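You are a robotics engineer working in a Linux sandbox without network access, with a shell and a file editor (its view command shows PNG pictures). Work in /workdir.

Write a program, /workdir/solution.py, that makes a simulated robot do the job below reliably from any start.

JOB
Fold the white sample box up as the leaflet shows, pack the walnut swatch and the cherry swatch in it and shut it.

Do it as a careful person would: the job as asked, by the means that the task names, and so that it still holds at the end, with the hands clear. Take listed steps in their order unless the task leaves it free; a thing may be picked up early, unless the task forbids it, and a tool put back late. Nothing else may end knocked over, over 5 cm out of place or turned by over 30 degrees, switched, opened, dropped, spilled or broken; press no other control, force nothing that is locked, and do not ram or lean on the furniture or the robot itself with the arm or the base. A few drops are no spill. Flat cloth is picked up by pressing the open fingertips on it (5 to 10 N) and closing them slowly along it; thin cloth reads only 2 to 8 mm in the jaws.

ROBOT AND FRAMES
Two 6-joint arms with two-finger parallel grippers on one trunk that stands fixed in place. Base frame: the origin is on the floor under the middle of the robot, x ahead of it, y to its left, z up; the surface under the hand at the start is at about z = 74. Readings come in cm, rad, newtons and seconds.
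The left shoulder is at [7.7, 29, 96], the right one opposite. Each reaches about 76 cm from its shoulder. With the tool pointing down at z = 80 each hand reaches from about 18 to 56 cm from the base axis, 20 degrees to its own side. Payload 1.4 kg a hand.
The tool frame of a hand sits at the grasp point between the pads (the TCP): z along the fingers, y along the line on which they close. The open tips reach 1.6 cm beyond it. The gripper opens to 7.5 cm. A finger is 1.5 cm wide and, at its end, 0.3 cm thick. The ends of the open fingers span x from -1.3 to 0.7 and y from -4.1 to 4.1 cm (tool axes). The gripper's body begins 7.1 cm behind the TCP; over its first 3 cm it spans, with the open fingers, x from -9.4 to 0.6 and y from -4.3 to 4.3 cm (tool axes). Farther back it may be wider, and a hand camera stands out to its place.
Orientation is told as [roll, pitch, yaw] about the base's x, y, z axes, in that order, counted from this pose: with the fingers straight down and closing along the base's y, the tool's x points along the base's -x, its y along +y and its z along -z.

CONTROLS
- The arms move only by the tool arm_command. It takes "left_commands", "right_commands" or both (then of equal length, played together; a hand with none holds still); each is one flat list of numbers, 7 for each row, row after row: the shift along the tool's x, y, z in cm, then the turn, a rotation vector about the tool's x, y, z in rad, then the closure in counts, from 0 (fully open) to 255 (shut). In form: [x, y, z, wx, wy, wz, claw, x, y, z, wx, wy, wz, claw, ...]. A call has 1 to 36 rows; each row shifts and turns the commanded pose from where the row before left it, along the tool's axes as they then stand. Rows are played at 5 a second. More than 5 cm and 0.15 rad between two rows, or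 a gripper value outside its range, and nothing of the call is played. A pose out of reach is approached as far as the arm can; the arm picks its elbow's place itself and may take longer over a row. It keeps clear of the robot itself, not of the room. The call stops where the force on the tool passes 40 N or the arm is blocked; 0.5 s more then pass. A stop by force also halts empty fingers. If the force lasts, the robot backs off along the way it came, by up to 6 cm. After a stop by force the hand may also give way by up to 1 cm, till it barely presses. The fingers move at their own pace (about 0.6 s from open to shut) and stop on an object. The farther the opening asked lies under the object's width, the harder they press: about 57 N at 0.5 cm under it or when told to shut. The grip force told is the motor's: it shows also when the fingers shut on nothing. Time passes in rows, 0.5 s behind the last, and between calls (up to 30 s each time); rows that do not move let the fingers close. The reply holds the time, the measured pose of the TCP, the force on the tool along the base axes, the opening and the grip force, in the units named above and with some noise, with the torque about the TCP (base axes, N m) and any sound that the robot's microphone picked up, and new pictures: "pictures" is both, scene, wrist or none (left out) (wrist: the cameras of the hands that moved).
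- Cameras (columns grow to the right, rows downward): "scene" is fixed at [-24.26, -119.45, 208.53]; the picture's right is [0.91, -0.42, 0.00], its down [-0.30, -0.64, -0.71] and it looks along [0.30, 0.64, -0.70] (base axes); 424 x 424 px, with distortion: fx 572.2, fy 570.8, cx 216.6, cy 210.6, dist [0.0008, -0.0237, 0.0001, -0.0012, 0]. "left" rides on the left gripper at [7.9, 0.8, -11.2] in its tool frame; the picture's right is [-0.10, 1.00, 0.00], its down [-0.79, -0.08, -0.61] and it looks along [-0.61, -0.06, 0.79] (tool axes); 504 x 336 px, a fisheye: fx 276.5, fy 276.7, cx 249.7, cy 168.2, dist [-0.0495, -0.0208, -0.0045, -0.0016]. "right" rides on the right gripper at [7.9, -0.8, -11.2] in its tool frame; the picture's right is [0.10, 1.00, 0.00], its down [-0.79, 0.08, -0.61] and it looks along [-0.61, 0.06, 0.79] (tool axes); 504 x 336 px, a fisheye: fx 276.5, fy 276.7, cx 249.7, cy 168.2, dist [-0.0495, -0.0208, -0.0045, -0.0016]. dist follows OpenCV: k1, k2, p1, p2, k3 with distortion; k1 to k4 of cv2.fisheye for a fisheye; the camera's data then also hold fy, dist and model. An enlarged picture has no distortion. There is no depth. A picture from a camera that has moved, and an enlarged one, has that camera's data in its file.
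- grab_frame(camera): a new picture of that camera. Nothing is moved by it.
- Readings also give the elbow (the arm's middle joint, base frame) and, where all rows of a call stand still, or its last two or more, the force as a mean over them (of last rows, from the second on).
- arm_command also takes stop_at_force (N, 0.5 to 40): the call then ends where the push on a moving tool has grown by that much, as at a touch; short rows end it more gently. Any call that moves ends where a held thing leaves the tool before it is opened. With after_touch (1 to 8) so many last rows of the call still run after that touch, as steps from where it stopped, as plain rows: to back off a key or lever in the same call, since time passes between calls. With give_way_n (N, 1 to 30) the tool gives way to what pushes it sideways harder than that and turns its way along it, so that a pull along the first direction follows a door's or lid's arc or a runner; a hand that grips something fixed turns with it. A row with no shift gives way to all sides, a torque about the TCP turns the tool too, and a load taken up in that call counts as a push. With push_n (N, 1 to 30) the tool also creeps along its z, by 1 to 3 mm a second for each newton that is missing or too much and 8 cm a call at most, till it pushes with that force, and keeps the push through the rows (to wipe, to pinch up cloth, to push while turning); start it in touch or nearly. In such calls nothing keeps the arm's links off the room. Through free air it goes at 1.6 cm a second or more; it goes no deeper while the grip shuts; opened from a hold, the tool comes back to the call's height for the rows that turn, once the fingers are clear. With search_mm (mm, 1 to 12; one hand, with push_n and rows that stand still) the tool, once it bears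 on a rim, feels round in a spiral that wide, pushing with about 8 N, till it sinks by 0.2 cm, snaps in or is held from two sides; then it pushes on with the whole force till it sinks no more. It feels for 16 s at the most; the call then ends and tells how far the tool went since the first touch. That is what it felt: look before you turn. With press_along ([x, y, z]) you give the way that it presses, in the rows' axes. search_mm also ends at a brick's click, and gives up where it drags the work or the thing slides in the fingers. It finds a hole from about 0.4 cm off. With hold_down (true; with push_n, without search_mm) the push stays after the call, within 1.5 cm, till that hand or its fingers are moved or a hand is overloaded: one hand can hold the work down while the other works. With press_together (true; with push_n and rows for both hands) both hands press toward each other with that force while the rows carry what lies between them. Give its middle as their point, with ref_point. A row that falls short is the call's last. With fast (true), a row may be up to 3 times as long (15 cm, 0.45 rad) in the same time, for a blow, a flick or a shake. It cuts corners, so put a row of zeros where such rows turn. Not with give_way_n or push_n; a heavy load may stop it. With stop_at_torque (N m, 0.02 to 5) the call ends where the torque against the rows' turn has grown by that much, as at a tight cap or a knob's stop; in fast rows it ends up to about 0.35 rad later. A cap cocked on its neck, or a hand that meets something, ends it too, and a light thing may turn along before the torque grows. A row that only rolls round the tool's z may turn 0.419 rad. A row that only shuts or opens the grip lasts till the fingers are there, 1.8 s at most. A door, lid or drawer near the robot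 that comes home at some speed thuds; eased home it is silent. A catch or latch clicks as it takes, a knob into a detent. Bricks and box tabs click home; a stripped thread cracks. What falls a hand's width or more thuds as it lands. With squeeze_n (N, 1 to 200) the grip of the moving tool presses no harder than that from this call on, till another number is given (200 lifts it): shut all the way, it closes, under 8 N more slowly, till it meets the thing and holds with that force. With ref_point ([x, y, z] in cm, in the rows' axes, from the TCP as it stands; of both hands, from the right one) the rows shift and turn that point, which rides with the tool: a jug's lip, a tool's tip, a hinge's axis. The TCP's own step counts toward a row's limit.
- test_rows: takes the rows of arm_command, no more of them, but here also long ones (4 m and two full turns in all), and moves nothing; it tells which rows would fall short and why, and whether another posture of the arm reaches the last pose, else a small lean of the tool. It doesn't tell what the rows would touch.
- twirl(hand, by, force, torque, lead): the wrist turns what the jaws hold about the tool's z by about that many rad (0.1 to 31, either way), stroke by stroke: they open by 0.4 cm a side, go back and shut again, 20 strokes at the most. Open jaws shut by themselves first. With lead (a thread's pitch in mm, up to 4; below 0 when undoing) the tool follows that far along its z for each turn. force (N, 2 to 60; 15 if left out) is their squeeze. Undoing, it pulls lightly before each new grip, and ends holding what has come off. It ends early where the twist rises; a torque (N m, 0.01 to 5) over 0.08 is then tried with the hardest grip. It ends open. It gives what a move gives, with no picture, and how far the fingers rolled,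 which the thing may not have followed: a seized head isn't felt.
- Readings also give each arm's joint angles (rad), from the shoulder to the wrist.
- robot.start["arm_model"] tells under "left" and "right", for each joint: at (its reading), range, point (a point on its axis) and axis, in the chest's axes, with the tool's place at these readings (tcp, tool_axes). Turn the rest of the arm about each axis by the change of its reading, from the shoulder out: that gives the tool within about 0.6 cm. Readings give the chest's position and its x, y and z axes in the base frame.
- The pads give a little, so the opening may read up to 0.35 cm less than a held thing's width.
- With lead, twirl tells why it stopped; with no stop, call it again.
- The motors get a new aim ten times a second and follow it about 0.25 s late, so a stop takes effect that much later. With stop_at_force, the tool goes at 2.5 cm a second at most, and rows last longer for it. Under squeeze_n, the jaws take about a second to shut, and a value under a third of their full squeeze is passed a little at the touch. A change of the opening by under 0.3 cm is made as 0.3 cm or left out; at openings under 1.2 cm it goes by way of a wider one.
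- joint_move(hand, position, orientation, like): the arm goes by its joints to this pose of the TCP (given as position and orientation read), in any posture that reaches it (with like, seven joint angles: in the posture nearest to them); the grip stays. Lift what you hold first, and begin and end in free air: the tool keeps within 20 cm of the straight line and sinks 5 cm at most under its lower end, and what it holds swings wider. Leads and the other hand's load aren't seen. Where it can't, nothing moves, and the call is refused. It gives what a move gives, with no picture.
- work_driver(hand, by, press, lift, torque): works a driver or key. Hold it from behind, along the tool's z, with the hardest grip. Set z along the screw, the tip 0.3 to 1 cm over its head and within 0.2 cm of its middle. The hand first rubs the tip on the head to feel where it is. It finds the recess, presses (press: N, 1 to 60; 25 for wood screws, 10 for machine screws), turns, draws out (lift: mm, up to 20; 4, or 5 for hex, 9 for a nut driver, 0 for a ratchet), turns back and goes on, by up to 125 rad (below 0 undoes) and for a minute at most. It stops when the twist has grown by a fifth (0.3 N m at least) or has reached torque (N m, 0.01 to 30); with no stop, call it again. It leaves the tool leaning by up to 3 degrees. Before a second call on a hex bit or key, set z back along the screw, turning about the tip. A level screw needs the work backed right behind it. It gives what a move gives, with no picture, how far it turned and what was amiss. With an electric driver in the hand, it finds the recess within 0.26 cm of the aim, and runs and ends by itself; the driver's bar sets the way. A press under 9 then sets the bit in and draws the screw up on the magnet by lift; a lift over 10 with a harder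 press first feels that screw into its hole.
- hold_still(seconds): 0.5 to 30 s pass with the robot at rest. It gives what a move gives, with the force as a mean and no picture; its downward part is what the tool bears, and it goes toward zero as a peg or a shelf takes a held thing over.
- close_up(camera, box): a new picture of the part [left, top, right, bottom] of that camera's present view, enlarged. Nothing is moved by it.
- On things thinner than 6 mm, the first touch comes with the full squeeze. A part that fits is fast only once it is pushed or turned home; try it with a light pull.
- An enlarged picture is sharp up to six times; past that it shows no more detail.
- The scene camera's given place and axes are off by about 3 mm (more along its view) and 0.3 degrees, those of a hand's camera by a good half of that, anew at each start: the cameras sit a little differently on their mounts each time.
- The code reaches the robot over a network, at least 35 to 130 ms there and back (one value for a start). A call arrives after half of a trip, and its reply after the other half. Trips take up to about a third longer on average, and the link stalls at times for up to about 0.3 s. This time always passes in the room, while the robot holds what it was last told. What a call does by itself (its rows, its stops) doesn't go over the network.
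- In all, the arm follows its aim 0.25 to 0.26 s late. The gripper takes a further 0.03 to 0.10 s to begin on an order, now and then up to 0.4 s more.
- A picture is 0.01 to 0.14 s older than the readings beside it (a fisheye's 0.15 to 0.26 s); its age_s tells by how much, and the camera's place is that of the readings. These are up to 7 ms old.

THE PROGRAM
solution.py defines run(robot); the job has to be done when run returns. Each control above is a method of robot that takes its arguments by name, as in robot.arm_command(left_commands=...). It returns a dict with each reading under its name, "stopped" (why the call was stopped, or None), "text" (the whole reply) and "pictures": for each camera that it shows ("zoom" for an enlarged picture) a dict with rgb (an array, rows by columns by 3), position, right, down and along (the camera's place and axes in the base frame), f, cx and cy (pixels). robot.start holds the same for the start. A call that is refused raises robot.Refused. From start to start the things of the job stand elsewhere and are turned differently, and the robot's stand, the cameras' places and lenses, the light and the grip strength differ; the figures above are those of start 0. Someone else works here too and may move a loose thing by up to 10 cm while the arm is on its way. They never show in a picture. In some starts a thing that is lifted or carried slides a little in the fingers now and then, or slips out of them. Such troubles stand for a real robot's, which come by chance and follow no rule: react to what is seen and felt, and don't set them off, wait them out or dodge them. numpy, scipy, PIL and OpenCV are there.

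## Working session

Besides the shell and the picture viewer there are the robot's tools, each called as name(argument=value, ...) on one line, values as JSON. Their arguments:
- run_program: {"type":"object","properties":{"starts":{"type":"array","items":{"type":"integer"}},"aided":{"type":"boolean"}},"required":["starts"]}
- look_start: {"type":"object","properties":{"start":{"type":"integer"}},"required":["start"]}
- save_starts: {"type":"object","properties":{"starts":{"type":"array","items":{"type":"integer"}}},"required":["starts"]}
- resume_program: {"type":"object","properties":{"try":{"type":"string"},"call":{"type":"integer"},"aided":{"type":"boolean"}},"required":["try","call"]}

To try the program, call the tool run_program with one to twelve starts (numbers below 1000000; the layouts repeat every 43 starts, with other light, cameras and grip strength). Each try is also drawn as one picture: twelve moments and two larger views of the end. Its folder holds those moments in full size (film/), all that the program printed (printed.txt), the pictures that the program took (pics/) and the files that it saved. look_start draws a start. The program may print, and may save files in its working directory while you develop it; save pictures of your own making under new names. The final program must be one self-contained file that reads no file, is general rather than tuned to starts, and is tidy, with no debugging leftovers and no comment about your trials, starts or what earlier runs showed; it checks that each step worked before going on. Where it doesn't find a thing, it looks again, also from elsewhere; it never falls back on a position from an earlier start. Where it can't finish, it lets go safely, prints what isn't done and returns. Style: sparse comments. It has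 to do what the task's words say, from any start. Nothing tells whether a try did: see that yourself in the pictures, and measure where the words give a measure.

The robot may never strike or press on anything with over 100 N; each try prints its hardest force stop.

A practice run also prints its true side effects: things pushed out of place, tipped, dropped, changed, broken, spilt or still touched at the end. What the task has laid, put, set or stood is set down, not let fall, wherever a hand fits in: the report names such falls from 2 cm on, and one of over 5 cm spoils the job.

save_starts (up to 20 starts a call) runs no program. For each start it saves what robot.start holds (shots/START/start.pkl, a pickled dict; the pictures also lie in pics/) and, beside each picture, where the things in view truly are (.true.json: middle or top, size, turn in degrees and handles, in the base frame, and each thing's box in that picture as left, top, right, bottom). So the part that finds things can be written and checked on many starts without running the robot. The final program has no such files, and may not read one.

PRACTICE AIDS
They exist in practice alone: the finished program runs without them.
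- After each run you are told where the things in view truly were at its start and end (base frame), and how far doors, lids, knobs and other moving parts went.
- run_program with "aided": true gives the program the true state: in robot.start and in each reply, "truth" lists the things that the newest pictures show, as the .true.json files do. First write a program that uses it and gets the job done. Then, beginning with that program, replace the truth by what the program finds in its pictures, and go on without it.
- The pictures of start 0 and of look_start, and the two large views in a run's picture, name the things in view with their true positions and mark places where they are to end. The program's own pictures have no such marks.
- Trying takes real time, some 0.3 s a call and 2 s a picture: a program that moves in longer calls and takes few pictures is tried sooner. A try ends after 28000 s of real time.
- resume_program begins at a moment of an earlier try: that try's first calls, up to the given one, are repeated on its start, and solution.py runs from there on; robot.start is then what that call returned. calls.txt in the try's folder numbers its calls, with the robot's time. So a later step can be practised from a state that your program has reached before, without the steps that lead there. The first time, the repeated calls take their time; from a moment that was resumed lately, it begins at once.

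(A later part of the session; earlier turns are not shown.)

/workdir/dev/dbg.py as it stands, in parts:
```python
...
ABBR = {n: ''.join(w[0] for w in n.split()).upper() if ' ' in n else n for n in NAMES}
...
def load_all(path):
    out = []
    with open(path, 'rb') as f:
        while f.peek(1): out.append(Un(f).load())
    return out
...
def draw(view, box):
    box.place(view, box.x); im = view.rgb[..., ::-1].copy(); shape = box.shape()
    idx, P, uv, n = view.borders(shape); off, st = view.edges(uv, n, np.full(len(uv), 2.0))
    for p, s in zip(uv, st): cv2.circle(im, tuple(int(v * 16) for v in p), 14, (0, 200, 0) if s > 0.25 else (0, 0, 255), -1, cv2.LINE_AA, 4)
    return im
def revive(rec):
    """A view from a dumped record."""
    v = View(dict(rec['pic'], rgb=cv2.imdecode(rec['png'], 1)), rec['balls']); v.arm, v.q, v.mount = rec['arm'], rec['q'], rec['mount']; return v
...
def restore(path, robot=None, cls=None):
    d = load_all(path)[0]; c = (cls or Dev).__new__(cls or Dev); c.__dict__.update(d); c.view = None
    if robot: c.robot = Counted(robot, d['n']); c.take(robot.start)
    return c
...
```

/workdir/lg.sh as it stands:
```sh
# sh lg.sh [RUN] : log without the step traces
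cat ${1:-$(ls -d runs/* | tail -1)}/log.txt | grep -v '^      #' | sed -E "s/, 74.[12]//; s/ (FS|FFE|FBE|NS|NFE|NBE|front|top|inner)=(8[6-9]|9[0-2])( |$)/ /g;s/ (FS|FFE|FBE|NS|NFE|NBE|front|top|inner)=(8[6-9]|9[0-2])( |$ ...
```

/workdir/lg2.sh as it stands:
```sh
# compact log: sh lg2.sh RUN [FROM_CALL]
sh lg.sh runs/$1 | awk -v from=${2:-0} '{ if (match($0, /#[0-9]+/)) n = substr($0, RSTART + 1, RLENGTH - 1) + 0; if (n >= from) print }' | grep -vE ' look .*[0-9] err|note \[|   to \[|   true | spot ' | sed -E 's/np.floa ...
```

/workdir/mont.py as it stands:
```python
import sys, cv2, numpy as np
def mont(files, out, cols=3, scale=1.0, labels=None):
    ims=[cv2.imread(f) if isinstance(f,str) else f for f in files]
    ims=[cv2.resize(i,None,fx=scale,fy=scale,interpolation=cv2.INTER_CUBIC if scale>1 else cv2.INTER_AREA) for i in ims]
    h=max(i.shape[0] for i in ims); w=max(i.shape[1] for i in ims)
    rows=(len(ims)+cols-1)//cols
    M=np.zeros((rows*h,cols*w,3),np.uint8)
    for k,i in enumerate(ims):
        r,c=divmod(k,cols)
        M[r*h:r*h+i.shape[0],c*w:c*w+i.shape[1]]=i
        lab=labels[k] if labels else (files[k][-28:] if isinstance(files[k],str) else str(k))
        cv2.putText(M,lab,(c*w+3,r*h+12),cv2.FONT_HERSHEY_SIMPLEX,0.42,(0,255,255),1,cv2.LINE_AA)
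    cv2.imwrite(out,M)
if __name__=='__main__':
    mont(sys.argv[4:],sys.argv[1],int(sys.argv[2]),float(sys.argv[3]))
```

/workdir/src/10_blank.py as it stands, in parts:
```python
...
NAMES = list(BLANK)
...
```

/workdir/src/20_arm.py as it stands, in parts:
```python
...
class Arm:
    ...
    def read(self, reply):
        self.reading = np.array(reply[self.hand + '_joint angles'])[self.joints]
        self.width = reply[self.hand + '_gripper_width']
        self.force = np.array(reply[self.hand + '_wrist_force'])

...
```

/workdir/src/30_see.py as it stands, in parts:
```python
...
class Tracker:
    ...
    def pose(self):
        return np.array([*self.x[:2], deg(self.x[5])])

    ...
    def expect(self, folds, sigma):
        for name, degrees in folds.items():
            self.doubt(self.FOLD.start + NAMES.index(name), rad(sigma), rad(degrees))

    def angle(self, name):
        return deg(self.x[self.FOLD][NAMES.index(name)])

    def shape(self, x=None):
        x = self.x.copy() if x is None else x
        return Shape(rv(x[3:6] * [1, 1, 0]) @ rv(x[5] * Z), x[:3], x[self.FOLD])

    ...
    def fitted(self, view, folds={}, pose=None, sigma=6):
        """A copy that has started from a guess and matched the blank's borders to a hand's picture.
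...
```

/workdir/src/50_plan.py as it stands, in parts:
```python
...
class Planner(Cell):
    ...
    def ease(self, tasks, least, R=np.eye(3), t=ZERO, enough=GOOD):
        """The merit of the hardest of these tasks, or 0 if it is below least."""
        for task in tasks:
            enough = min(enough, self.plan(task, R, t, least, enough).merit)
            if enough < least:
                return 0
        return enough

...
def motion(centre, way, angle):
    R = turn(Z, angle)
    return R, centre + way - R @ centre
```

```bash
cd /workdir && sh lg2.sh 067_start4 0 150 | head -190
```

```text
== survey (real 0 s, cpu 1 s)
survey [31.44  4.18 -7.75] err(-0.2 -0.1 0)  z 74.14 leaflet [54.58 27.    0.  ] 0.80 table [ 15. -51.] [88. 75.] [array([-0.4, -0.6,  1.2, -0.1, -0.6
#10 = t=21  (31.6, 4.3, -8.0, 0) |err(-0.2 -0.1 0) 
== clear (real 62 s, cpu 20 s)
#10 CARRY [ 24.81 -22.58 -11.55] shade 0.12 -> [ 50 -37   0]
#25 = t=54  (31.6, 4.3, -8.0, 0) |err(-0.2 -0.2 0) 
#25 CARRY [ 57.4  -11.04  71.9 ] shade 0.34 -> [ 50 -37   0]
  #42 look r 0/0 UNSOUND err(-0.2 -0.2 0) 
#42 = t=77  (31.6, 4.3, -8.0, 0) |err(-0.2 -0.2 0) 
== inner (real 155 s, cpu 22 s)
#42 PINCH_UP inner: right ('inner', 2.4, -1, 0) merit 0.99
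  #54 NARROW 186/2 m6.9 inner [13.] [13.] true [12.] eye [-2.  9. 18.]
#54 = t=101 inner=12 (31.6, 4.3, -8.0, 0) |err(-0.8 -0.4 0) 
== sides (real 202 s, cpu 24 s)
#54 PINCH_UP far side: right ('far side', -5.5, -1, 0) merit 0.95
  #68 NARROW 356/11 m23.0 FS [16.] [15.] true [16.] eye [ 21. -16.  18.]
#68 = t=133 inner=12 FS=16 (31.8, 4.3, -8.0, 0) |err(-0.5 -0.3 1) 
#68 CARRY_OVER far side: right ('far side', 180, -5.5, -1, 14, (12, 12)) merit 1.50
  #98 NARROW 397/43 m0.2 FS [ 86. -36. 103.] [ 87. -37. 103.] true [ 87. -38. -38.] eye [14. -6. 27.]
  #102 NARROW 177/0 m2.5 FS [ 86. -37. -38.] [ 87. -37. -38.] true [ 87. -38. -38.] eye [-6.  7. 25.]
#102 = t=182 inner=12 FFE=-38 FBE=-38 (31.7, 4.3, -8.0, 0) |err(-0.5 -0.1 1) 
#102 MOVE [31.18  4.17 -7.44] -> [41.  6. 15.]
  #102 slide [9.82 1.83 0.  ] 22
  #116 slide [ 2.3 -0.4  0. ] 9
  #129 slide [1.21 0.31 0.  ] 2
#138 = t=249 inner=12 FFE=-37 FBE=-38 (41.7, 6.0, 13.0, 0) |err(-0.3 0.2 1) 
#138 PINCH_UP near side: left ('near side', 3, -1, 0) merit 1.50
  #149 NARROW 343/20 m24.0 NS [14.] [14.] true [14.] eye [-28.   6.  18.]
#149 = t=274 inner=12 FFE=-37 FBE=-38 NS=14 (41.5, 5.9, 13.0, 0) |err(-0.6 0.2 1) 
#149 CARRY_OVER near side: right ('near side', 180, -5.5, 1, 28, (12, 12)) merit 1.00
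  #180 NARROW 402/22 m1.0 NS [ 86. -36. -39.] [ 87. -37. -39.] true [ 88. -38. -38.] eye [-16.   3.  27.]
#180 = t=317 inner=12 FFE=-37 FBE=-37 NFE=-38 NBE=-38 (41.5, 5.9, 14.0, 0) |err(-0.5 0.0 -0) inner=17/12
== ears (real 585 s, cpu 63 s)
#180 TURN_EAR near back ear: left ('near back ear', -1, 18) merit 1.50
  #206 NARROW 183/25 m3.0 NBE [85. 90.] [86. 89.] true [85. 88.] eye [-7.  6. 28.]
#206 = t=360 inner=12 FFE=-37 FBE=-37 NFE=-38 NBE=85 (41.3, 5.1, 16.0, 0) |err(-0.4 0.5 0) inner=17/12
#206 TURN_EAR far back ear: left ('far back ear', -1, 18) merit 1.50
  #231 NARROW 334/37 m4.0 FBE [92. 87.] [91. 87.] true [92. 87.] eye [13.  8. 28.]
#231 = t=398 inner=12 FFE=-37 NFE=-38 NBE=85 (41.3, 5.1, 16.0, 0) |err(-0.6 0.4 0) inner=18/12
#231 TURN_EAR near front ear: right ('near front ear', 1, 15) merit 1.50
  #258 NARROW 387/16 m1.2 NFE [89. 88.] [89. 88.] true [88. 88.] eye [-14.   1.  27.]
#258 = t=440 inner=12 FFE=-37 NBE=85 (41.2, 5.1, 16.0, 0) |err(-0.4 0.2 1) inner=19/12
#258 MOVE [40.82  5.25 16.66] -> [39.  2. 15.]
  #258 slide [-1.82 -3.25  0.  ] -2
#266 = t=454 inner=12 FFE=-37 NBE=85 (39.7, 2.6, 15.0, 0) |err(-0.8 0.1 0) inner=19/12
#266 TURN_EAR far front ear: right ('far front ear', -1, 32) merit 1.46
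  #295 NARROW 265/10 m6.4 FFE [83. 88.] [83. 88.] true [82. 88.] eye [ -4. -15.  24.]
#295 = t=498 inner=12 FFE=82 NBE=85 (39.7, 2.5, 15.0, 0) |err(-0.5 0.2 0) 
== front (real 872 s, cpu 86 s)
#295 MOVE [39.24  2.69 15.01] -> [39. 10. 15.]
  #295 slide [-0.24  7.31  0.  ] -0
#305 = t=521 inner=12 FFE=82 NBE=85 (39.9, 8.7, 15.0, 0) |err(-0.8 0.4 0) 
#305 CARRY_OVER front wall: right (-2.2, -1, 28) merit 0.86
  #330 NARROW 439/27 m4.4 front [51.  3. 52.] [52.  2. 50.] true [47. 38. 18.] eye [-15. -13.  25.]
#330 = t=555 front=47 top=38 inner=18 NS=88 NBE=85 (40.0, 8.7, 15.0, 0) |err(-0.4 0.2 0) front=52/47 top=2/38 inner=50/18
#330 ROLL_OVER front wall: right (-2.2, -1, 0) merit 0.89
  #360 NARROW 199/6 m0.4 front [ 90.  79. 100.] [ 90.  79. 100.] true [ 90.  78. 101.] eye [-15.  -3.  25.]
  #364 NARROW 102/2 m0.5 front [89. 78. 98.] [89. 78. 98.] true [ 90.  78. 101.] eye [ 3.  2. 28.]
  #368 NARROW 306/18 m0.5 front [89. 78. 97.] [90. 79. 97.] true [ 90.  78. 101.] eye [ -4. -21.  25.]
#368 = t=622 top=78 inner=101 NS=90 NBE=85 (40.0, 8.6, 15.0, 0) |err(-0.4 0.3 1) inner=97/101 FFE=86/90
#368 LOCK front wall: left (-2.2, -1, 0) merit 1.37
   !! #375 arm_command heard: click, click
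  #390 NARROW 174/3 m0.3 front [90. 88. 92.] [90. 88. 92.] true [89. 89. 90.] eye [-2. -7. 29.]
  #393 NARROW 298/17 m0.3 front [90. 87. 91.] [91. 87. 91.] true [89. 89. 90.] eye [-20. -10.  20.]
  #396 NARROW 61/5 m2.6 front [ 90.  20. 116.] [ 90.  20. 116.] true [89. 89. 90.] eye [-10.   5.  25.]
#396 = t=679 FS=90 NFE=90 NBE=85 (39.9, 8.7, 15.0, 0) |err(-0.3 0.2 1) top=20/89 inner=116/90 FFE=86/90
== wings (real 1171 s, cpu 136 s)
#396 MOVE [39.64  8.87 15.71] -> [39. -2. 15.]
  #396 slide [ -0.64 -10.87   0.  ] -1
  #406 slide [-0.25 -2.23  0.  ] 1
#414 = t=719 FS=90 NFE=90 NBE=85 (39.7, -1.8, 13.0, 0) |err(-0.7 -0.0 -0) front=93/89 top=21/89 inner=116/90 FFE=86/90
#414 PINCH_UP far wing: left ('far wing', 21, 1, -14) merit 1.18
  #426 NARROW 144/2 m3.4 FW [16.] [15.] true [16.] eye [-11.   7.  18.]
#426 = t=748 FS=90 FW=16 NBE=85 (39.7, -2.1, 13.0, 0) |err(-0.9 0.2 -1) front=94/89 top=21/89 inner=117/90 FFE=86/90
#426 CARRY_OVER far wing: left ('far wing', 180, 19.3, -1, -14, (12, 32)) merit 0.62
  #459 NARROW 224/1 m6.4 FW [94.] [93.] true [94.] eye [ 6. 12. 28.]
#459 = t=797 FS=90 FW=94 NBE=85 (39.7, -2.1, 13.0, 0) |err(-0.4 0.3 0) front=94/89 top=21/89 inner=117/90 FFE=86/90
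#459 PINCH_UP tuck: left ('tuck', -5.5, 1, -14) merit 0.67
  #470 NARROW 306/44 m13.7 tuck [18.] [17.] true [17.] eye [-6. 42. 18.]
#470 = t=822 tuck=17 FW=94 NBE=85 (39.7, -2.1, 13.0, 0) |err(-0.5 0.3 0) front=97/89 top=19/89 inner=113/90 FFE=86/90
#470 CARRY_OVER tuck: left ('tuck', 108, 3, 1, 0, (12, 32)) merit 1.27
  #495 NARROW 323/7 m14.0 tuck [54.] [54.] true [53.] eye [-6. 28. 26.]
#495 = t=862 tuck=53 FW=94 NBE=85 (39.7, -2.1, 13.0, 0) |err(-0.6 0.1 -0) front=96/89 top=19/89 inner=113/90 FFE=86/90
#495 MOVE [39.13 -2.01 12.88] -> [ 35. -10. -15.]
  #495 slide [-4.13 -7.99  0.  ] -28
  #509 slide [-1.84 -2.05  0.  ] -9
#522 = t=923 tuck=53 FW=94 NBE=85 (36.2, -10.0, -12.0, 0) |err(-0.6 -0.0 0) top=20/89 inner=113/90 FFE=86/90
#522 PINCH_UP near wing: left ('near wing', 24.5, 1, 14) merit 0.48
  #534 NARROW 271/26 m0.6 NW [14.] [14.] true [13.] eye [-28.  10.  18.]
  #537 NARROW 261/85 m1.0 NW [12.] [13.] true [13.] eye [-21.  29.  18.]
  #541 NARROW 250/10 m4.2 NW [14.] [14.] true [13.] eye [-14.  -6.  18.]
#541 = t=960 tuck=53 FW=94 NBE=85 NW=13 (36.2, -10.0, -12.0, 0) |err(-0.6 0.1 0) front=93/89 top=20/89 inner=113/90 FFE=85/90
#541 CARRY_OVER near wing: left ('near wing', 180, 24.5, 1, 0, (12, 32)) merit 1.34
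  #574 NARROW 365/11 m4.3 NW [91.] [91.] true [92.] eye [-14.   8.  27.]
#574 = t=1006 tuck=53 FW=94 NBE=85 NW=92 (36.3, -9.9, -12.0, 0) |err(-0.4 0.0 -0) top=20/89 inner=113/90 FFE=85/90
== back (real 1645 s, cpu 195 s)
#574 LIFT back wall: left ('near wing', -1, 0) merit 1.50
  #594 NARROW 220/15 m1.4 back [13.  0.] [14. -1.] true [14. -1.] eye [ 4. -9. 18.]
#594 = t=1040 back=14 tuck=53 FW=94 NW=90 (36.3, -9.9, -12.0, 0) |err(-0.5 0.0 0) top=21/89 inner=113/90 FFE=85/90
#594 SWING back wall: left (-3, -90, 55, False) merit 1.02
  #614 NARROW 166/66 m0.2 back [11. 35.] [11. 34.] true [33.  0.] eye [-4. 31. 22.]
  #617 NARROW 243/99 m2.2 back [14. 29.] [14. 29.] true [33.  0.] eye [ 7. 30. 21.]
#617 = t=1079 back=33 tuck=42 FW=94 NW=90 (36.3, -9.9, -12.0, 0) |err(-0.5 -0.1 0) back=14/33 top=24/89 inner=114/90 lid=29/0 FFE=85/90 tuck=51/42
== pack (real 1777 s, cpu 211 s)
#620 = t=1092 back=33 tuck=42 FW=94 NW=90 (36.3, -9.9, -12.0, 0) |err(-0.4 -0.0 0) back=13/33 top=24/89 inner=113/90 lid=31/0 FFE=85/90 tuck=52/42
#622 = t=1096 back=33 tuck=42 FW=94 NW=90 (36.3, -9.9, -12.0, 0) |err(-0.4 -0.1 0) back=13/33 top=25/89 inner=114/90 lid=31/0 FFE=85/90 tuck=52/42
#622 CARRY [ 30.44 -37.19   0.  ] shade 0.04 -> [32.46 -8.25 78.04]
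#642 = t=1124 back=33 tuck=42 FW=94 NW=90 (36.3, -9.9, -12.0, 0) |err(-0.5 -0.0 0) back=13/33 top=25/89 inner=114/90 lid=31/0 FFE=85/90 tuck=51/42
#642 CARRY [ 49.6  -36.81  -2.6 ] shade 0.38 -> [39.66 -9.69 78.05]
#660 = t=1149 back=33 tuck=42 FW=94 NW=90 (36.3, -9.9, -12.0, 0) |err(-0.5 -0.0 0) back=13/33 top=25/89 inner=114/90 lid=31/0 FFE=85/90 tuck=51/42
== lid (real 1867 s, cpu 215 s)
#660 SHUT lid: left (0, -30, 55, True) merit 1.30
  #702 look l 163/150 UNSOUND err(-0.4 0.3 1) back=88/65 NBE=85/88 top=25/89 inner=114/90 lid=92/52 FFE=85/90 tuck=87/64
  #703 NARROW 124/33 m0.6 back [66. 50. 90.] [67. 50. 90.] true [65. 52. 64.] eye [-13.  16.  21.]
  #705 look l 8/88 UNSOUND err(-1.8 -1.5 23) back=33/48 top=25/89 inner=114/90 lid=34/58 FFE=85/90 tuck=62/80
  #706 NARROW 1/76 UNSOUND m1.6 back [38. 84. 90.] [37. 84. 90.] true [48. 58. 80.] eye [ 9. 20. 22.]
  #709 look r 26/256 UNSOUND err(-1.8 -1.5 22) back=91/48 top=25/89 inner=114/90 lid=86/41 FFE=85/90 tuck=90/65
  #710 NARROW 25/278 UNSOUND m2.0 back [67. 50.  3.] [70. 52.  3.] true [48. 41. 65.] eye [-11.  -8.  26.]
#710 = t=1226 back=48 lid=41 tuck=65 FW=94 NW=90 (36.7, -9.9, -30.0, 0) |err(-1.7 -1.6 22) back=67/48 top=25/89 inner=114/90 lid=50/41 FFE=85/90 tuck=
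#710 SHUT lid: left (0, -30, 48, True) merit 1.24
  #712 look r 83/246 UNSOUND err(-1.7 -1.8 22) back=66/37 top=25/89 inner=114/90 lid=46/41 FFE=84/90 tuck=87/65
#717 TROUBLE Trouble('the box is not where it was') t=1246 back=37 lid=49 tuck=65 FW=94 NW=90 (37.1, -10.2, -32.0, 0)
  #724 NARROW 119/102 UNSOUND m1.6 back [ 5. 92. 18.] [ 5. 93. 18.] true [38. 39. 65.] eye [  1. -16.  25.]
  #728 NARROW 206/34 m7.2 back [28. 55. 57.] [29. 54. 58.] true [38. 39. 65.] eye [-11.  13.  30.]
#728 = t=1269 back=38 lid=39 tuck=65 FW=94 NW=90 (36.9, -9.6, -28.0, 0) |err(0.4 1.4 0) back=29/38 top=24/89 inner=114/90 lid=54/39 FFE=85/90 tuck=58/
#728 SHUT lid: left (-3, 0, 48, True) merit 0.41
  #730 look r 146/129 UNSOUND err(0.2 1.2 1) back=30/38 top=24/89 inner=114/90 lid=54/39 FFE=84/90 tuck=58/65
  #774 NARROW 229/14 m9.5 back [85. 87. 90.] [86. 86. 90.] true [87. 85. 91.] eye [-14.  -6.  26.]
#774 = t=1328 back=87 lid=85 tuck=91 FW=92 NW=90 (37.1, -8.1, -24.0, 0) |err(-0.3 0.3 -1) NBE=86/89 top=24/88 inner=115/91 FFE=85/90
#774 PRESS_FLUSH lid: right (0, -1, 0) merit 1.50
  #787 NARROW 284/16 m0.8 back [86. 95. 88.] [87. 95. 88.] true [88. 95. 85.] eye [-14.  -7.  24.]
  #791 NARROW 162/26 m0.6 back [86. 97. 87.] [88. 97. 87.] true [88. 95. 85.] eye [-16.  13.  20.]
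  #795 NARROW 187/67 m4.1 back [85. 95. 87.] [85. 96. 87.] true [88. 95. 85.] eye [12. -8. 25.]
#795 = t=1371 back=88 lid=95 tuck=85 FW=92 NW=90 (37.1, -8.2, -24.0, 0) |err(-0.4 0.1 -0) NBE=85/89 top=23/88 FS=95/90 inner=117/91 FFE=85/90
FINISHED t=1371 back=88 lid=95 tuck=85 FW=92 NW=90 (37.1, -8.2, -24.0, 0)
END t=1386 back=88 lid=95 tuck=85 FW=92 NW=90 (37.1, -8.2, -24.0, 0)
```

```bash
cd /workdir && cp -r src old/src_v6 && cat dev/env.py && cat > dev/q3.py <<'E'
exec(open('dev/env.py').read())
import glob
n = bad = 0
for path in sorted(glob.glob('runs/067_*/looks.pkl')):
    recs = load_all(path)
    for k, r in enumerate(recs):
        if not r.get('narrow'): continue
        v = revive(r); names = list(r['guesses'][0]); T = np.array([r['T'].get(a, np.nan) for a in names])
        fits = [r['box'].fitted(v, g, sigma=4) for g in r['guesses']]
        ev = [f.found - 2 * f.missed for f in fits]; i = int(np.argmax(ev)); got = np.array([fits[i].angle(a) for a in names]); n += 1
        old = np.array([r['got'].angle(a) for a in names])
        e, eo = np.nanmax(np.abs(got - T)), np.nanmax(np.abs(old - T))
        if e > 7 or eo > 7 or i > 0:
            print(path.split('/')[1][4:], r['n'], ABBR[names[0]], 'T', T.round(), 'new', got.round(), 'BAD' if e > 7 else 'ok', 'old', 'BAD' if eo > 7 else 'ok', ' '.join('%d/%d' % (f.found, f.missed) for f in fits))
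print(n)
E
export OMP_NUM_THREADS=1 OPENBLAS_NUM_THREADS=1; time python3 - < dev/q3.py
```

```text
import glob, json
for f in sorted(glob.glob('/workdir/src/[0-8]*.py')) + ['/workdir/dev/dbg.py']: exec(compile(open(f).read(), f, 'exec'))
from mont import mont
def loadpic(png):
    d=json.load(open(png[:-4]+'.json')); d={k:(np.array(v) if isinstance(v,list) else v) for k,v in d.items()}
    d['rgb']=cv2.imread(png)[...,::-1].copy(); return d
def truths(s):
    d=json.load(open(glob.glob(f'/workdir/shots/{s}/pics/*scene.true.json')[0])); d=d if isinstance(d,list) else d['things']
    return {t['name']:t for t in d}
def unfish(pic, f=117.):
    K=np.array([[pic['f'],0,pic['cx']],[0,pic['fy'],pic['cy']],[0,0,1.]]); P=np.array([[f,0,252],[0,f,252],[0,0,1.]])
    m=cv2.fisheye.initUndistortRectifyMap(K,np.array(pic['dist'],float),np.eye(3),P,(504,504),cv2.CV_32FC1)
    return dict(pic,rgb=cv2.remap(pic['rgb'],*m,cv2.INTER_LINEAR),f=f,cx=252,cy=252)
start1 55 inner T [12.] new [10.] ok old ok 476/21 477/20
start1 133 FS T [ 87. -37. -37.] new [ 87. -38. -39.] ok old BAD 281/70 321/17 203/30 162/74 193/75 183/102
start1 136 FS T [ 87. -37. -37.] new [ 86. -37. -38.] ok old ok 365/76 426/19 275/30 260/82 256/89 263/106
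start1 180 NS T [ 86. -31. -28.] new [ 86. -32. -30.] ok old ok 381/42 412/10 253/36 225/75 225/91 226/131
start1 356 front T [46. 34. 18.] new [46. 36. 17.] ok old BAD 386/21 251/105 246/110
start1 389 front T [ 90.  79. 100.] new [ 88.  79. 100.] ok old BAD 121/4 106/131 74/125 74/125
start1 410 front T [90. 81. 98.] new [ 90.  52. 100.] BAD old ok 188/2 204/81 232/2
start1 413 front T [90. 81. 98.] new [ 89.  52. 100.] BAD old BAD 212/1 217/104 258/4
start1 416 front T [90. 81. 98.] new [ 89.  52. 100.] BAD old BAD 117/4 112/125 120/3
start11 59 inner T [11.] new [10.] ok old ok 493/5 494/4
start11 102 NS T [ 86. -36. -36.] new [ 86. -35. -37.] ok old BAD 368/132 423/80 321/43 292/100 296/110 304/124
start11 166 FS T [ 87. -38. -38.] new [ 87. -37. -39.] ok old BAD 138/76 197/46 82/111 93/127 107/137 107/137
start11 322 front T [52. 45. 63.] new [52. 52. 61.] ok old BAD 79/28 269/5 120/84 156/84
start11 355 front T [51. 23. 74.] new [51. 65. 34.] BAD old ok 167/27 252/48 233/63 284/43
start11 387 front T [14. 32. 38.] new [91. 78. 99.] BAD old BAD 71/153 112/235 105/240 117/256
start11 391 front T [14. 32. 38.] new [ 89.  79. 100.] BAD old BAD 45/88 94/165 64/210 87/174
start11 395 front T [14. 32. 38.] new [46. 46. 55.] BAD old BAD 32/132 76/149 8/164 71/156
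start11 405 front T [14. 32. 38.] new [ 96.  32. 100.] BAD old ok 67/35 64/44 130/127
start11 408 front T [14. 32. 38.] new [ 94.  32. 100.] BAD old BAD 69/76 56/79 111/126
start11 436 front T [15. 30. 40.] new [23. 32. 31.] BAD old ok 187/132 161/152 248/99
start11 439 front T [15. 30. 40.] new [24. 30. 29.] BAD old BAD 167/167 180/119 254/67
start11 467 front T [25. 33. 47.] new [15. 75.  7.] BAD old BAD 270/59 226/95 294/36
start11 470 front T [25. 33. 47.] new [11. 73.  5.] BAD old ok 313/96 207/108 266/66
start11 499 front T [15. 30. 44.] new [21. 21. 48.] BAD old BAD 266/59 235/92 324/36
start11 502 front T [15. 30. 44.] new [22. 21. 47.] BAD old ok 194/143 215/99 280/51
start11 533 front T [20. 33. 47.] new [24. 35. 42.] ok old BAD 294/58 231/93 308/27
start11 536 front T [20. 33. 47.] new [20. 31. 38.] BAD old BAD 236/52 208/94 279/45
start11 567 front T [14. 32. 47.] new [11. 66. 13.] BAD old BAD 159/37 178/140 212/89 249/52
start2 73 inner T [12.] new [12.] ok old ok 505/1 506/0
start2 126 NS T [ 89. -40. -40.] new [ 89. -40. -42.] ok old ok 425/85 504/12 339/46 341/44 313/110 322/134
start2 187 FS T [21.  0.  0.] new [19.  1. -0.] ok old ok 73/98 72/101 77/77 157/22 176/3 177/2
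start2 191 FS T [21.  0.  0.] new [20.  1. -0.] ok old ok 156/194 160/187 179/67 164/79 270/14 272/13
start2 222 FS T [ 85. -35. -35.] new [ 85. -35. -36.] ok old ok 108/61 166/7 90/54 75/81 89/89 85/93
start2 364 front T [47. 35. 19.] new [49. 36. 17.] ok old BAD 345/22 204/94 198/97
start2 368 front T [47. 35. 19.] new [48. 36. 18.] ok old BAD 251/31 117/115 116/117
start2 431 front T [89. 94. 85.] new [88. 88. 91.] ok old BAD 79/1 79/127 78/1
start2 435 front T [89. 94. 85.] new [ 91.  77. 100.] BAD old ok 233/4 219/83 234/3
start2 560 tuck T [51.] new [50.] ok old ok 356/21 357/21 300/71
start2 721 back T [33.  0.] new [14.  0.] BAD old BAD 249/145 234/67 236/66
start2 802 back T [21. -2. 66.] new [ 6. 47. 50.] BAD old BAD 269/59 273/60 268/93 302/72 301/31
start2 805 back T [21. -2. 66.] new [ 6. 47. 50.] BAD old BAD 127/72 144/61 6/47 118/10 191/36
start2 809 back T [21. -2. 66.] new [95. 84. 90.] BAD old ok 97/46 64/46 147/148 164/91 177/116
start2 834 back T [35.  0.] new [17. -3.] BAD old BAD 247/114 232/115 226/98
start2 837 back T [35.  0.] new [34.  1.] ok old BAD 464/86 325/106 322/113
start2 880 back T [49. 37. 66.] new [87. 82. 90.] BAD old BAD 51/251 55/290 48/282 47/322 47/280
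start2 883 back T [49. 37. 66.] new [38. 38. 62.] BAD old BAD 11/146 22/174 16/46 21/214 23/194
start2 887 back T [40. 32. 65.] new [92. 86. 90.] BAD old BAD 33/140 32/149 55/275 55/269 72/260
start2 893 back T [40. 32. 65.] new [83. 76. 90.] BAD old BAD 9/407 38/113 12/229 21/120 38/142
start2 896 back T [40. 32. 65.] new [38. 37. 62.] ok old BAD 27/360 7/200 9/229 9/195 38/337
start2 900 back T [35. 27. 58.] new [88. 92. 87.] BAD old BAD 11/309 1/45 1/40 29/295 34/298
start3 70 inner T [12.] new [10.] ok old ok 187/3 188/3
start3 146 FS T [ 87. -38. -38.] new [ 86. -38. -39.] ok old ok 377/64 429/7 293/40 250/62 265/80 273/96
start3 189 NS T [ 87. -28. -32.] new [ 87. -29. -34.] ok old ok 418/47 440/26 289/45 259/97 277/114 278/106
start4 98 FS T [ 87. -38. -38.] new [ 87. -37. -39.] ok old BAD 360/72 413/18 282/43 253/79 273/93 275/91
start4 102 FS T [ 87. -38. -38.] new [ 87. -37. -38.] ok old ok 110/64 175/2 63/93 78/103 76/105 74/107
start4 180 NS T [ 88. -38. -38.] new [ 87. -38. -39.] ok old ok 343/78 403/21 247/41 219/87 226/105 228/122
start4 330 front T [47. 38. 18.] new [47. 38. 19.] ok old BAD 446/21 287/102 284/106
start4 396 front T [89. 89. 90.] new [87. 88. 91.] ok old BAD 109/3 80/144 107/2
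start4 614 back T [33.  0.] new [15. -1.] BAD old BAD 174/89 213/81 218/74
start4 617 back T [33.  0.] new [18.  1.] BAD old BAD 243/101 212/73 211/75
start4 703 back T [65. 52. 64.] new [89. 92. 87.] BAD old BAD 71/113 80/63 88/92 116/125 106/110
start4 706 back T [48. 58. 80.] new [37. 38. 62.] BAD old BAD 6/157 0/179 10/76 2/142 2/168
start4 710 back T [48. 41. 65.] new [88. 92. 87.] BAD old BAD 12/180 17/172 18/337 18/348 17/333
start4 724 back T [38. 39. 65.] new [90. 92. 87.] BAD old BAD 67/255 51/51 88/34 134/108 130/134
start4 728 back T [38. 39. 65.] new [38. 43. 63.] ok old BAD 90/134 108/113 137/71 197/43 147/100
start4 795 back T [88. 95. 85.] new [86. 93. 90.] ok old ok 202/78 197/74 147/222 201/73
start9 88 NS T [ 88. -39. -39.] new [ 88. -38. -40.] ok old ok 372/76 437/12 275/43 237/86 258/111 257/123
start9 114 FS T [9.] new [9.] ok old ok 188/2 189/1
start9 148 FS T [21.  0.  0.] new [21.  1.  0.] ok old ok 249/125 241/167 250/62 243/67 350/6 350/6
start9 180 FS T [ 84. -22. -22.] new [ 83. -22. -22.] ok old BAD 421/12 368/55 275/41 236/63 237/97 254/106
start9 258 FFE T [90. 84.] new [92. 83.] ok old ok 377/10 378/10 355/36 347/37 347/21
139
real	0m52.868s
user	0m48.303s
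sys	0m0.601s
```

```bash
cd /workdir && cat > dev/q4.py <<'E'
exec(open('dev/env.py').read())
# draws records with the fit started from the true angles: RUN n n n ...
ims = []
for spec in sys.argv[1:]:
    run, n = spec.split(':')
    r = next(r for r in load_all('runs/%s/looks.pkl' % run) if r['n'] == int(n)); v = revive(r)
    b = deepcopy(r['box']); b.expect(r['T'], 1); t = r['truth'].get('white sample box')
    f = b.fitted(v); print(spec, f.found, f.missed, f.pose, t and (t['centre'], t['yaw']), {k: round(f.angle(k)) for k in NAMES if abs(f.angle(k) - r['T'].get(k, 0)) > 3})
    ims.append(draw(v, f))
while len(ims) % 2: ims.append(ims[0] * 0)
cv2.imwrite('view/a.png', np.vstack([np.hstack(ims[i:i + 2]) for i in range(0, len(ims), 2)]))
E
python3 - 067_start4:613 067_start4:614 067_start4:617 067_start2:837 < dev/q4.py
```

```text
067_start4:613 399 83 [ 35.87  -9.82 -12.19] ([36.3, -9.9, 74.1], -12.0) {}
067_start4:614 347 18 [ 35.86  -9.8  -12.14] ([36.3, -9.9, 74.1], -12.0) {}
067_start4:617 303 17 [ 35.81  -9.73 -12.01] ([36.3, -9.9, 74.1], -12.0) {}
067_start2:837 447 22 [ 37.7  -10.49 -13.9 ] ([37.0, -9.9, 74.1], -13.0) {}
```

View /workdir/view/a.png

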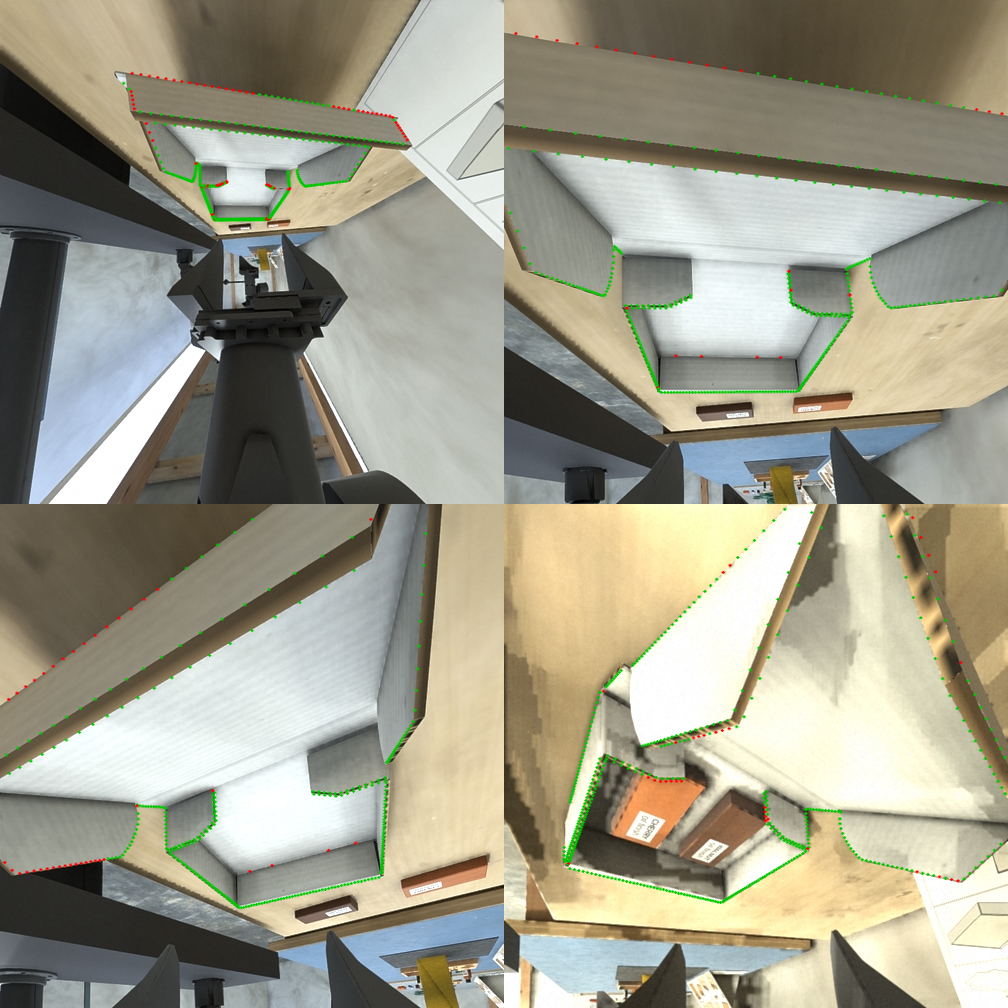

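```bash
cd /workdir && sh lg2.sh 067_start3 189 120 | grep -E 'MOVE|TURN|GAVE| = ' | head -24; sh lg2.sh 067_start9 180 120 | grep -E 'MOVE|TURN|GAVE| = ' | head -24;  sh lg2.sh 067_start1 540 120 | grep -E 'MOVE|PINCH|GAVE| = ' | head -12; cat dev/dry.py
```

```text
#189 = t=318 inner=12 FFE=-38 FBE=-38 NFE=-32 NBE=-28 (41.1, -1.7, -29.0, 0) |err(0.2 -0.1 -0) 
#189 TURN_EAR near back ear: left ('near back ear', 1, 24) merit 1.50
#215 = t=359 inner=12 FFE=-38 FBE=-38 NFE=-32 (41.1, -1.7, -29.0, 0) |err(0.2 -0.2 -0) 
#215 TURN_EAR near front ear: right ('near front ear', -1, 18) merit 1.36
#241 = t=400 inner=12 FFE=-38 FBE=-38 (41.1, -1.7, -29.0, 0) |err(0.3 -0.3 -0) 
#241 TURN_EAR far front ear: right ('far front ear', -1, 18) merit 1.50
#267 = t=436 inner=12 FBE=-38 (41.1, -1.7, -29.0, 0) |err(0.1 -0.3 -0) 
#267 MOVE [ 41.19  -1.95 -29.01] -> [ 39.  -2. -15.]
#299 = t=486 inner=12 FBE=-38 (39.2, -2.1, -18.0, 0) |err(0.4 -0.2 -0) inner=15/12
#299 MOVE [ 39.57  -2.25 -18.13] -> [ 39.  -2. -15.]
#299 = t=486 inner=12 FBE=-38 (39.2, -2.1, -18.0, 0) |err(0.4 -0.2 -0) inner=15/12
#299 MOVE [ 39.57  -2.25 -18.13] -> [ 39.  -2. -15.]
#299 = t=486 inner=12 FBE=-38 (39.2, -2.1, -18.0, 0) |err(0.4 -0.2 -0) inner=15/12
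#299 MOVE [ 39.57  -2.25 -18.13] -> [ 39.  -2. -15.]
#299 = t=486 inner=12 FBE=-38 (39.2, -2.1, -18.0, 0) |err(0.4 -0.2 -0) inner=15/12
#299 MOVE [ 39.57  -2.25 -18.13] -> [ 39.  -2. -15.]
#299 = t=486 inner=12 FBE=-38 (39.2, -2.1, -18.0, 0) |err(0.4 -0.2 -0) inner=15/12
GAVE UP in ears Trouble('the far back ear is out of reach') t=486 inner=12 FBE=-38 (39.2, -2.1, -18.0, 0)
#180 = t=298 inner=12 FS=84 FFE=-22 FBE=-22 NFE=-38 NBE=-38 (42.6, -1.7, -31.0, 0) |err(-1.2 -0.4 -0) FFE=-34/-22
#180 TURN_EAR near back ear: left ('near back ear', 1, 24) merit 1.50
#206 = t=337 inner=12 FS=84 FFE=-22 FBE=-22 NFE=-38 (42.6, -1.7, -31.0, 0) |err(-1.2 -0.6 -1) FFE=-26/-22
#206 TURN_EAR near front ear: right ('near front ear', -1, 18) merit 0.75
#232 = t=375 inner=12 FS=84 FFE=-22 FBE=-22 (42.6, -1.7, -31.0, 0) |err(-1.2 -0.6 -1) 
#232 TURN_EAR far front ear: right ('far front ear', -1, 18) merit 1.50
#258 = t=413 inner=12 FS=84 FBE=-22 (42.6, -1.7, -31.0, 0) |err(-1.2 -0.3 -0) 
#258 MOVE [ 41.44  -2.03 -31.47] -> [ 39.  -2. -15.]
#285 = t=455 inner=12 FS=84 FBE=-21 (40.6, -1.9, -17.0, 0) |err(-1.1 -0.3 -0) inner=16/12
#285 MOVE [ 39.5   -2.23 -17.32] -> [ 39.  -2. -15.]
#285 = t=455 inner=12 FS=84 FBE=-21 (40.6, -1.9, -17.0, 0) |err(-1.1 -0.3 -0) inner=16/12
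#285 MOVE [ 39.5   -2.23 -17.32] -> [ 39.  -2. -15.]
#285 = t=455 inner=12 FS=84 FBE=-21 (40.6, -1.9, -17.0, 0) |err(-1.1 -0.3 -0) inner=16/12
#285 MOVE [ 39.5   -2.23 -17.32] -> [ 39.  -2. -15.]
#285 = t=455 inner=12 FS=84 FBE=-21 (40.6, -1.9, -17.0, 0) |err(-1.1 -0.3 -0) inner=16/12
#285 MOVE [ 39.5   -2.23 -17.32] -> [ 39.  -2. -15.]
#285 = t=455 inner=12 FS=84 FBE=-21 (40.6, -1.9, -17.0, 0) |err(-1.1 -0.3 -0) inner=16/12
GAVE UP in ears Trouble('the far back ear is out of reach') t=455 inner=12 FS=84 FBE=-21 (40.6, -1.9, -17.0, 0)
#545 = t=910 top=81 inner=98 tuck=53 FW=93 (40.0, -2.0, 13.0, 0) |err(-0.1 0.1 -0) inner=115/98 top=37/81 FFE=86/90
#545 MOVE [39.93 -1.88 12.95] -> [39. -6.  0.]
#572 = t=957 top=81 inner=98 tuck=52 FW=93 (39.8, -5.8, 3.0, 0) |err(-0.2 0.5 0) inner=115/98 top=38/81 FFE=84/90
#572 MOVE [39.6  -5.34  3.46] -> [39. -6.  0.]
#572 = t=957 top=81 inner=98 tuck=52 FW=93 (39.8, -5.8, 3.0, 0) |err(-0.2 0.5 0) inner=115/98 top=38/81 FFE=84/90
#572 MOVE [39.6  -5.34  3.46] -> [39. -6.  0.]
#572 = t=957 top=81 inner=98 tuck=52 FW=93 (39.8, -5.8, 3.0, 0) |err(-0.2 0.5 0) inner=115/98 top=38/81 FFE=84/90
#572 MOVE [39.6  -5.34  3.46] -> [39. -6.  0.]
#572 = t=957 top=81 inner=98 tuck=52 FW=93 (39.8, -5.8, 3.0, 0) |err(-0.2 0.5 0) inner=115/98 top=38/81 FFE=84/90
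#572 MOVE [39.6  -5.34  3.46] -> [39. -6.  0.]
#572 = t=957 top=81 inner=98 tuck=52 FW=93 (39.8, -5.8, 3.0, 0) |err(-0.2 0.5 0) inner=115/98 top=38/81 FFE=84/90
GAVE UP in wings Trouble('the near wing is out of reach') t=957 top=81 inner=98 tuck=52 FW=93 (39.8, -5.8, 3.0, 0)
# kinematic dry run with perfect sight:  python3 - START... < dev/dry.py   (logs in /tmp/dry/START/log.txt)
exec(open('dev/env.py').read())
GEO = pickle.load(open('dev/geo.pkl', 'rb'))
class Fake:
    class Refused(Exception): pass
    def __init__(s, n):
        s.start = pickle.load(open(f'/workdir/shots/{n}/start.pkl', 'rb')); s.arms = {h: Arm(s.start, h) for h in HANDS}
        s.rep = dict(s.start); s.pose = {h: a.aim_pose for h, a in s.arms.items()}; s.q = {h: a.aim for h, a in s.arms.items()}; s.floor = {h: 0 for h in HANDS}
    def arm_command(s, **k):
        s.rep = dict(s.rep, stopped=None, text='')
        for h, a in s.arms.items():
            rows = np.reshape(k.get(h + '_commands', []), (-1, 7)); p, R = s.pose[h]
            assert len(rows) <= 36
            if len(rows) and 'squeeze_n' in k: s.floor[h] = 4.65 * (k['squeeze_n'] == 30)
            for r in rows:
                assert norm(r[:3]) <= 5 and norm(r[3:6]) <= 0.15 and 0 <= r[6] <= 255, r
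                p, R = p + R @ r[:3], R @ rv(r[3:6]); s.q[h] = a.ik(p, R)
                if a.margin(s.q[h]) < -0.002: s.rep['text'] = 'LIMIT %s %s' % (h, s.q[h].round(2))
                s.rep[h + '_gripper_width'] = max(s.floor[h], 7.5 * (1 - r[6] / 255))
            s.pose[h] = p, R; j = np.zeros(7); j[a.joints] = s.q[h]
            s.rep[h + '_joint angles'] = j; s.rep[h + '_position'] = p; s.rep[h + '_orientation'] = Rotation.from_matrix(R @ down()).as_euler('xyz')
        s.rep['time_s'] += 0.5 + 0.2 * max(len(v) for key, v in k.items() if 'commands' in key) / 7
        s.rep['text'] = s.rep['text'] or 'time_s'
        return s.rep
    def joint_move(s, **k): return s.rep
class Dry(Dev):
    verbose = 0; dump = True
    def route(c, arm, goal, width, k):
        t = time.time(); p = Dev.route(c, arm, goal, width, k)
        if p is None or time.time() - t > 2: log('   ROUTE', p and len(p), '%.1f s' % (time.time() - t)); open('route.pkl', 'wb').write(dumps((c, arm, goal, width)))
        return p
    def survey(c):
        T = truths(c.n0); t = T['white sample box']; g = GEO[c.n0]; c.box.put([*t['centre'][:2], t['yaw']], 0.3, 1)
        c.things['leaflet'] = leaflet_block(g['leaflet'] if c.n0 != 28 else [62, 12, 0], 74)
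        sw = [t for k, t in T.items() if 'swatch' in k]; right = min([-42] + [t['centre'][1] - 8 for t in sw])
        c.top = borders([(g['near'], right), (90, right), (90, 60), (g['near'], 60)])
        for t in sw: c.note(Swatch(np.array([*t['centre'][:2], t['yaw']], float), 74, 'cherry' in t['name']))
        assert len(sw) == 2
    def follow(c, strokes, gain=0.7, pace=2.5):
        Dev.follow(c, strokes, 0, pace)
        for a, s in strokes.items(): a.dragged = s[-1] if a.holding else None
    def settle(c, *a): pass
    def let_go(c, *arms):
        for a in arms:
            if a.holding: c.go(a, [(getattr(a, 'dragged', None) or a.holding).raised(0)]); a.dragged = None
        Dev.let_go(c, *arms)
    def look(c, arm, *guesses, reach=13):
        box = deepcopy(c.box); box.expect(guesses[0] if guesses else {}, 1); box.found, box.missed = 200, 0; c.box = box; return box
    def inspect(c, *guesses):
        shape = c.box.shape(); names = list(guesses[0]); c.box.expect(guesses[0], 1); shape = c.box.shape()
        middle = np.mean([shape.at(name, *np.mean(BLANK[name][3][0], 0)) for name in names], 0)
        if not next(c.gazes(0.75 * middle + 0.25 * shape.t[0], names), None): log('NO GAZE')
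    def spot(c, view, pose, reach, floor): return Swatch(np.array(pose, float), floor, c.last.shade)
    def forget(c, s): c.last = s; Dev.forget(c, s)
    def find_swatches(c, views=(), first=()):
        if len(c.swatches) < 2: c.note(Swatch(np.array([*first[0], c.last.pose[2]]), 74, c.last.shade))
    def lock(c, task, plan): Dev.lock(c, task, plan); c.clicks = 2; c.drives = 1
    def slide(c, way, angle):
        before = c.box.pose; draggers = c.draggers; got = []
        c.draggers = lambda *a: got.append(draggers(*a)) or got[0]
        try: arm = Dev.slide(c, way, angle)
        finally: del c.draggers
        b = np.array([s[0].at for s in got[0].values()]); a = np.array([s[-1].at for s in got[0].values()]); w = (bearing(a[-1] - a[0]) - bearing(b[-1] - b[0]) + 180) % 360 - 180
        c.box.put([*(a.mean(0) + turn(Z, w) @ ([*before[:2], 74] - b.mean(0)))[:2], before[2] + w], 0.3, 1); log('     ', len(b), 'hands ->', c.box.pose); return arm
for n in map(int, sys.argv[1:]):
    os.makedirs(f'/tmp/dry/{n}', exist_ok=True); os.chdir(f'/tmp/dry/{n}'); open('log.txt', 'w').close(); t0 = time.time()
    c = Dry(Counted(Fake(n))); c.n0 = n; print(n, end=' ')
    try: drive(c, last=os.environ.get('LAST', 'lid'))
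    except Trouble as e: print('park', e)
    L = open('log.txt').read()
    print('   sim %.0f s, real %.0f s;' % (c.reply['time_s'], time.time() - t0), *['%s %d' % (k, L.count(k)) for k in ('MOVE', 'slide', 'CARRY [', 'NUDGE', 'TROUBLE', 'LIMIT', 'NO GAZE')], flush=True)
```

```bash
cd /workdir && cat > dev/m2.py <<'E'
exec(open('dev/env.py').read())
# merit map: STATE 'expr for task(s)' yaws...
c = restore(sys.argv[1]); shape = c.box.shape()
if os.environ.get('PRE'): exec(os.environ['PRE'])
tasks = eval(sys.argv[2]); tasks = tasks if isinstance(tasks, list) else [tasks]
if not os.environ.get('KEEP'): c.things = {}
ys = np.arange(-18, 19, 4.); xs = np.arange(29, 48, 2.); rows = [[] for _ in xs]
for yaw in map(float, sys.argv[3:]):
    for row, x in zip(rows, xs):
        row.append(''.join('%2d' % min(10 * m, 15) if (m := c.ease(tasks, 0.05, *motion(shape.t[0], np.array([x, y, shape.t[0, 2]]) - shape.t[0], yaw - c.box.pose[2]), 1.2)) > 0 else ' .' for y in ys))
print('   ', ' | '.join('%-20s' % ('yaw ' + y) for y in sys.argv[3:]))
for x, row in zip(xs, rows): print('%2d ' % x, ' | '.join(row))
E
export OMP_NUM_THREADS=1 OPENBLAS_NUM_THREADS=1
(time python3 - runs/067_start3/st/299.pkl "turning_in(shape,'far back ear')" -30 -15 0 15 30 45 < dev/m2.py) 2>&1 | head -13 &
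(python3 - runs/067_start1/st/572.pkl "[nipping(shape,'near wing'), sweeping(shape.folded({'near wing':14}),'near wing',180)]" -45 -30 -15 0 15 30 < dev/m2.py) > /tmp/b.txt 2>&1; wait; cat /tmp/b.txt
```

```text
    yaw -30              | yaw -15              | yaw 0                | yaw 15               | yaw 30               | yaw 45              
29   . . 4 2 1 1 1 1 1 0 |  5 5 3 3 4 4 4 4 4 4 | 11111111 9 6 5 5 5 5 | 12121212121211111111 |  . . . . . . . . . . |  . . . . . . . . . .
31   . . . 4 4 4 4 4 4 0 |  7 8 8 5 5 5 5 5 5 5 | 12121212111111111111 | 12121212121212121212 |  . . . . . . . . . . |  . . . . . . . . . .
33   . . . . 4 4 4 4 4 3 |  .111110 7 5 5 5 5 5 | 12121212121212121211 | 12121212121212121212 | 12121212121212121212 |  . . . . . . . . . .
35   . . . . . 6 6 6 6 6 |  . .12121211 9 9 910 | 12121212121212121212 | 12121212121212121212 | 12121212121212121212 |  . . . . . . . . . .
37   . . . . . . 8 8 8 6 |  . . .12121212121212 | 10121212121212121212 | 12121212121212121212 | 12121212121212121212 | 12121212121212121212
39   . . . . . . . 6 6 6 |  . . . .121212121212 |  .121212121212121212 | 12121212121212121212 | 12121212121212121212 | 12121212121212121210
41   . . . . . . . . . 3 |  . . . . . 4121212 7 |  . .1212121212121212 | 12121212121212121212 | 12121212121212121212 | 12121212121212121110
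43   . . . . . . . . . . |  . . . . . . . . 5 5 |  . . .12121212121212 |  6121212121212121212 | 12121212121212121212 | 121212121212121210 9
45   . . . . . . . . . . |  . . . . . . . . . . |  . . . .121212121212 |  .121212121212121211 | 121212121212121212 5 | 121212121212121210 2
47   . . . . . . . . . . |  . . . . . . . . . . |  . . . . . . 3 6 2 . |  . .1212121212121210 | 121212121212121210 5 | 1212121212121210 8 .

real	0m19.041s
    yaw -45              | yaw -30              | yaw -15              | yaw 0                | yaw 15               | yaw 30              
29  10 7 2 8 7 . . . . . | 121211 8 7 . . . . . |  . . . . . . . . . . |  . . . . . . . . . . |  . . . . . . . . . . |  . . . . . . . . . .
31   7 5 . 7 . . . . . . | 1212 6 8 2 . . . . . |  . 2 . . . . . . . . |  . . . . . . . . . . |  . . . . . . . . . . |  . . . . . . . . . .
33   8 3 . 2 . . . . . . |  8 8 3 5 . . . . . . |  4 4 1 . . . . . . . |  . . . . . . . . . . |  . . . . . . . . . . |  . . . . . . . . . .
35   7 . . . . . . . . . |  9 7 . 0 . . . . . . | 111011 7 1 . . . . . |  . . . . . . . . . . |  . . . . . . . . . . |  . . . . . . . . . .
37   4 . . . . . . . . . |  8 . . . . . . . . . | 11 7 5 . . . . . . . |  . . . . . . . . . . |  . . . . . . . . . . |  . . . . . . . . . .
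39   . . . . . . . . . . |  1 . . . . . . . . . | 11 6 2 . . . . . . . |  2 0 1 7 2 3 . . . . |  . . . . . . . . . . |  . . . . . . . . . .
41   . . . . . . . . . . |  . . . . . . . . . . |  . . . 0 . . . . . . |  . 0 . . . 2 0 . . . |  . . . . . . . . . . |  . . . . . . . . . .
43   . . . . . . . . . . |  . . . . . . . . . . |  . . . . . . . . . . |  0 0 . . 0 . . . . . |  1 . . . . . . . . . |  . . . . . . . . . .
45   . . . . . . . . . . |  . . . . . . . . . . |  . . . . . . . . . . |  . . . 2 0 . . . . . |  3 3 3 3 5 4 4 0 . . |  . 5 5 5 2 . . . . .
47   . . . . . . . . . . |  . . . . . . . . . . |  . . . . . . . . . . |  . . . 2 1 . . . . . |  5 5 4 4 4 4 3 . . . |  4 4 4 5 5 0 . . . .
```

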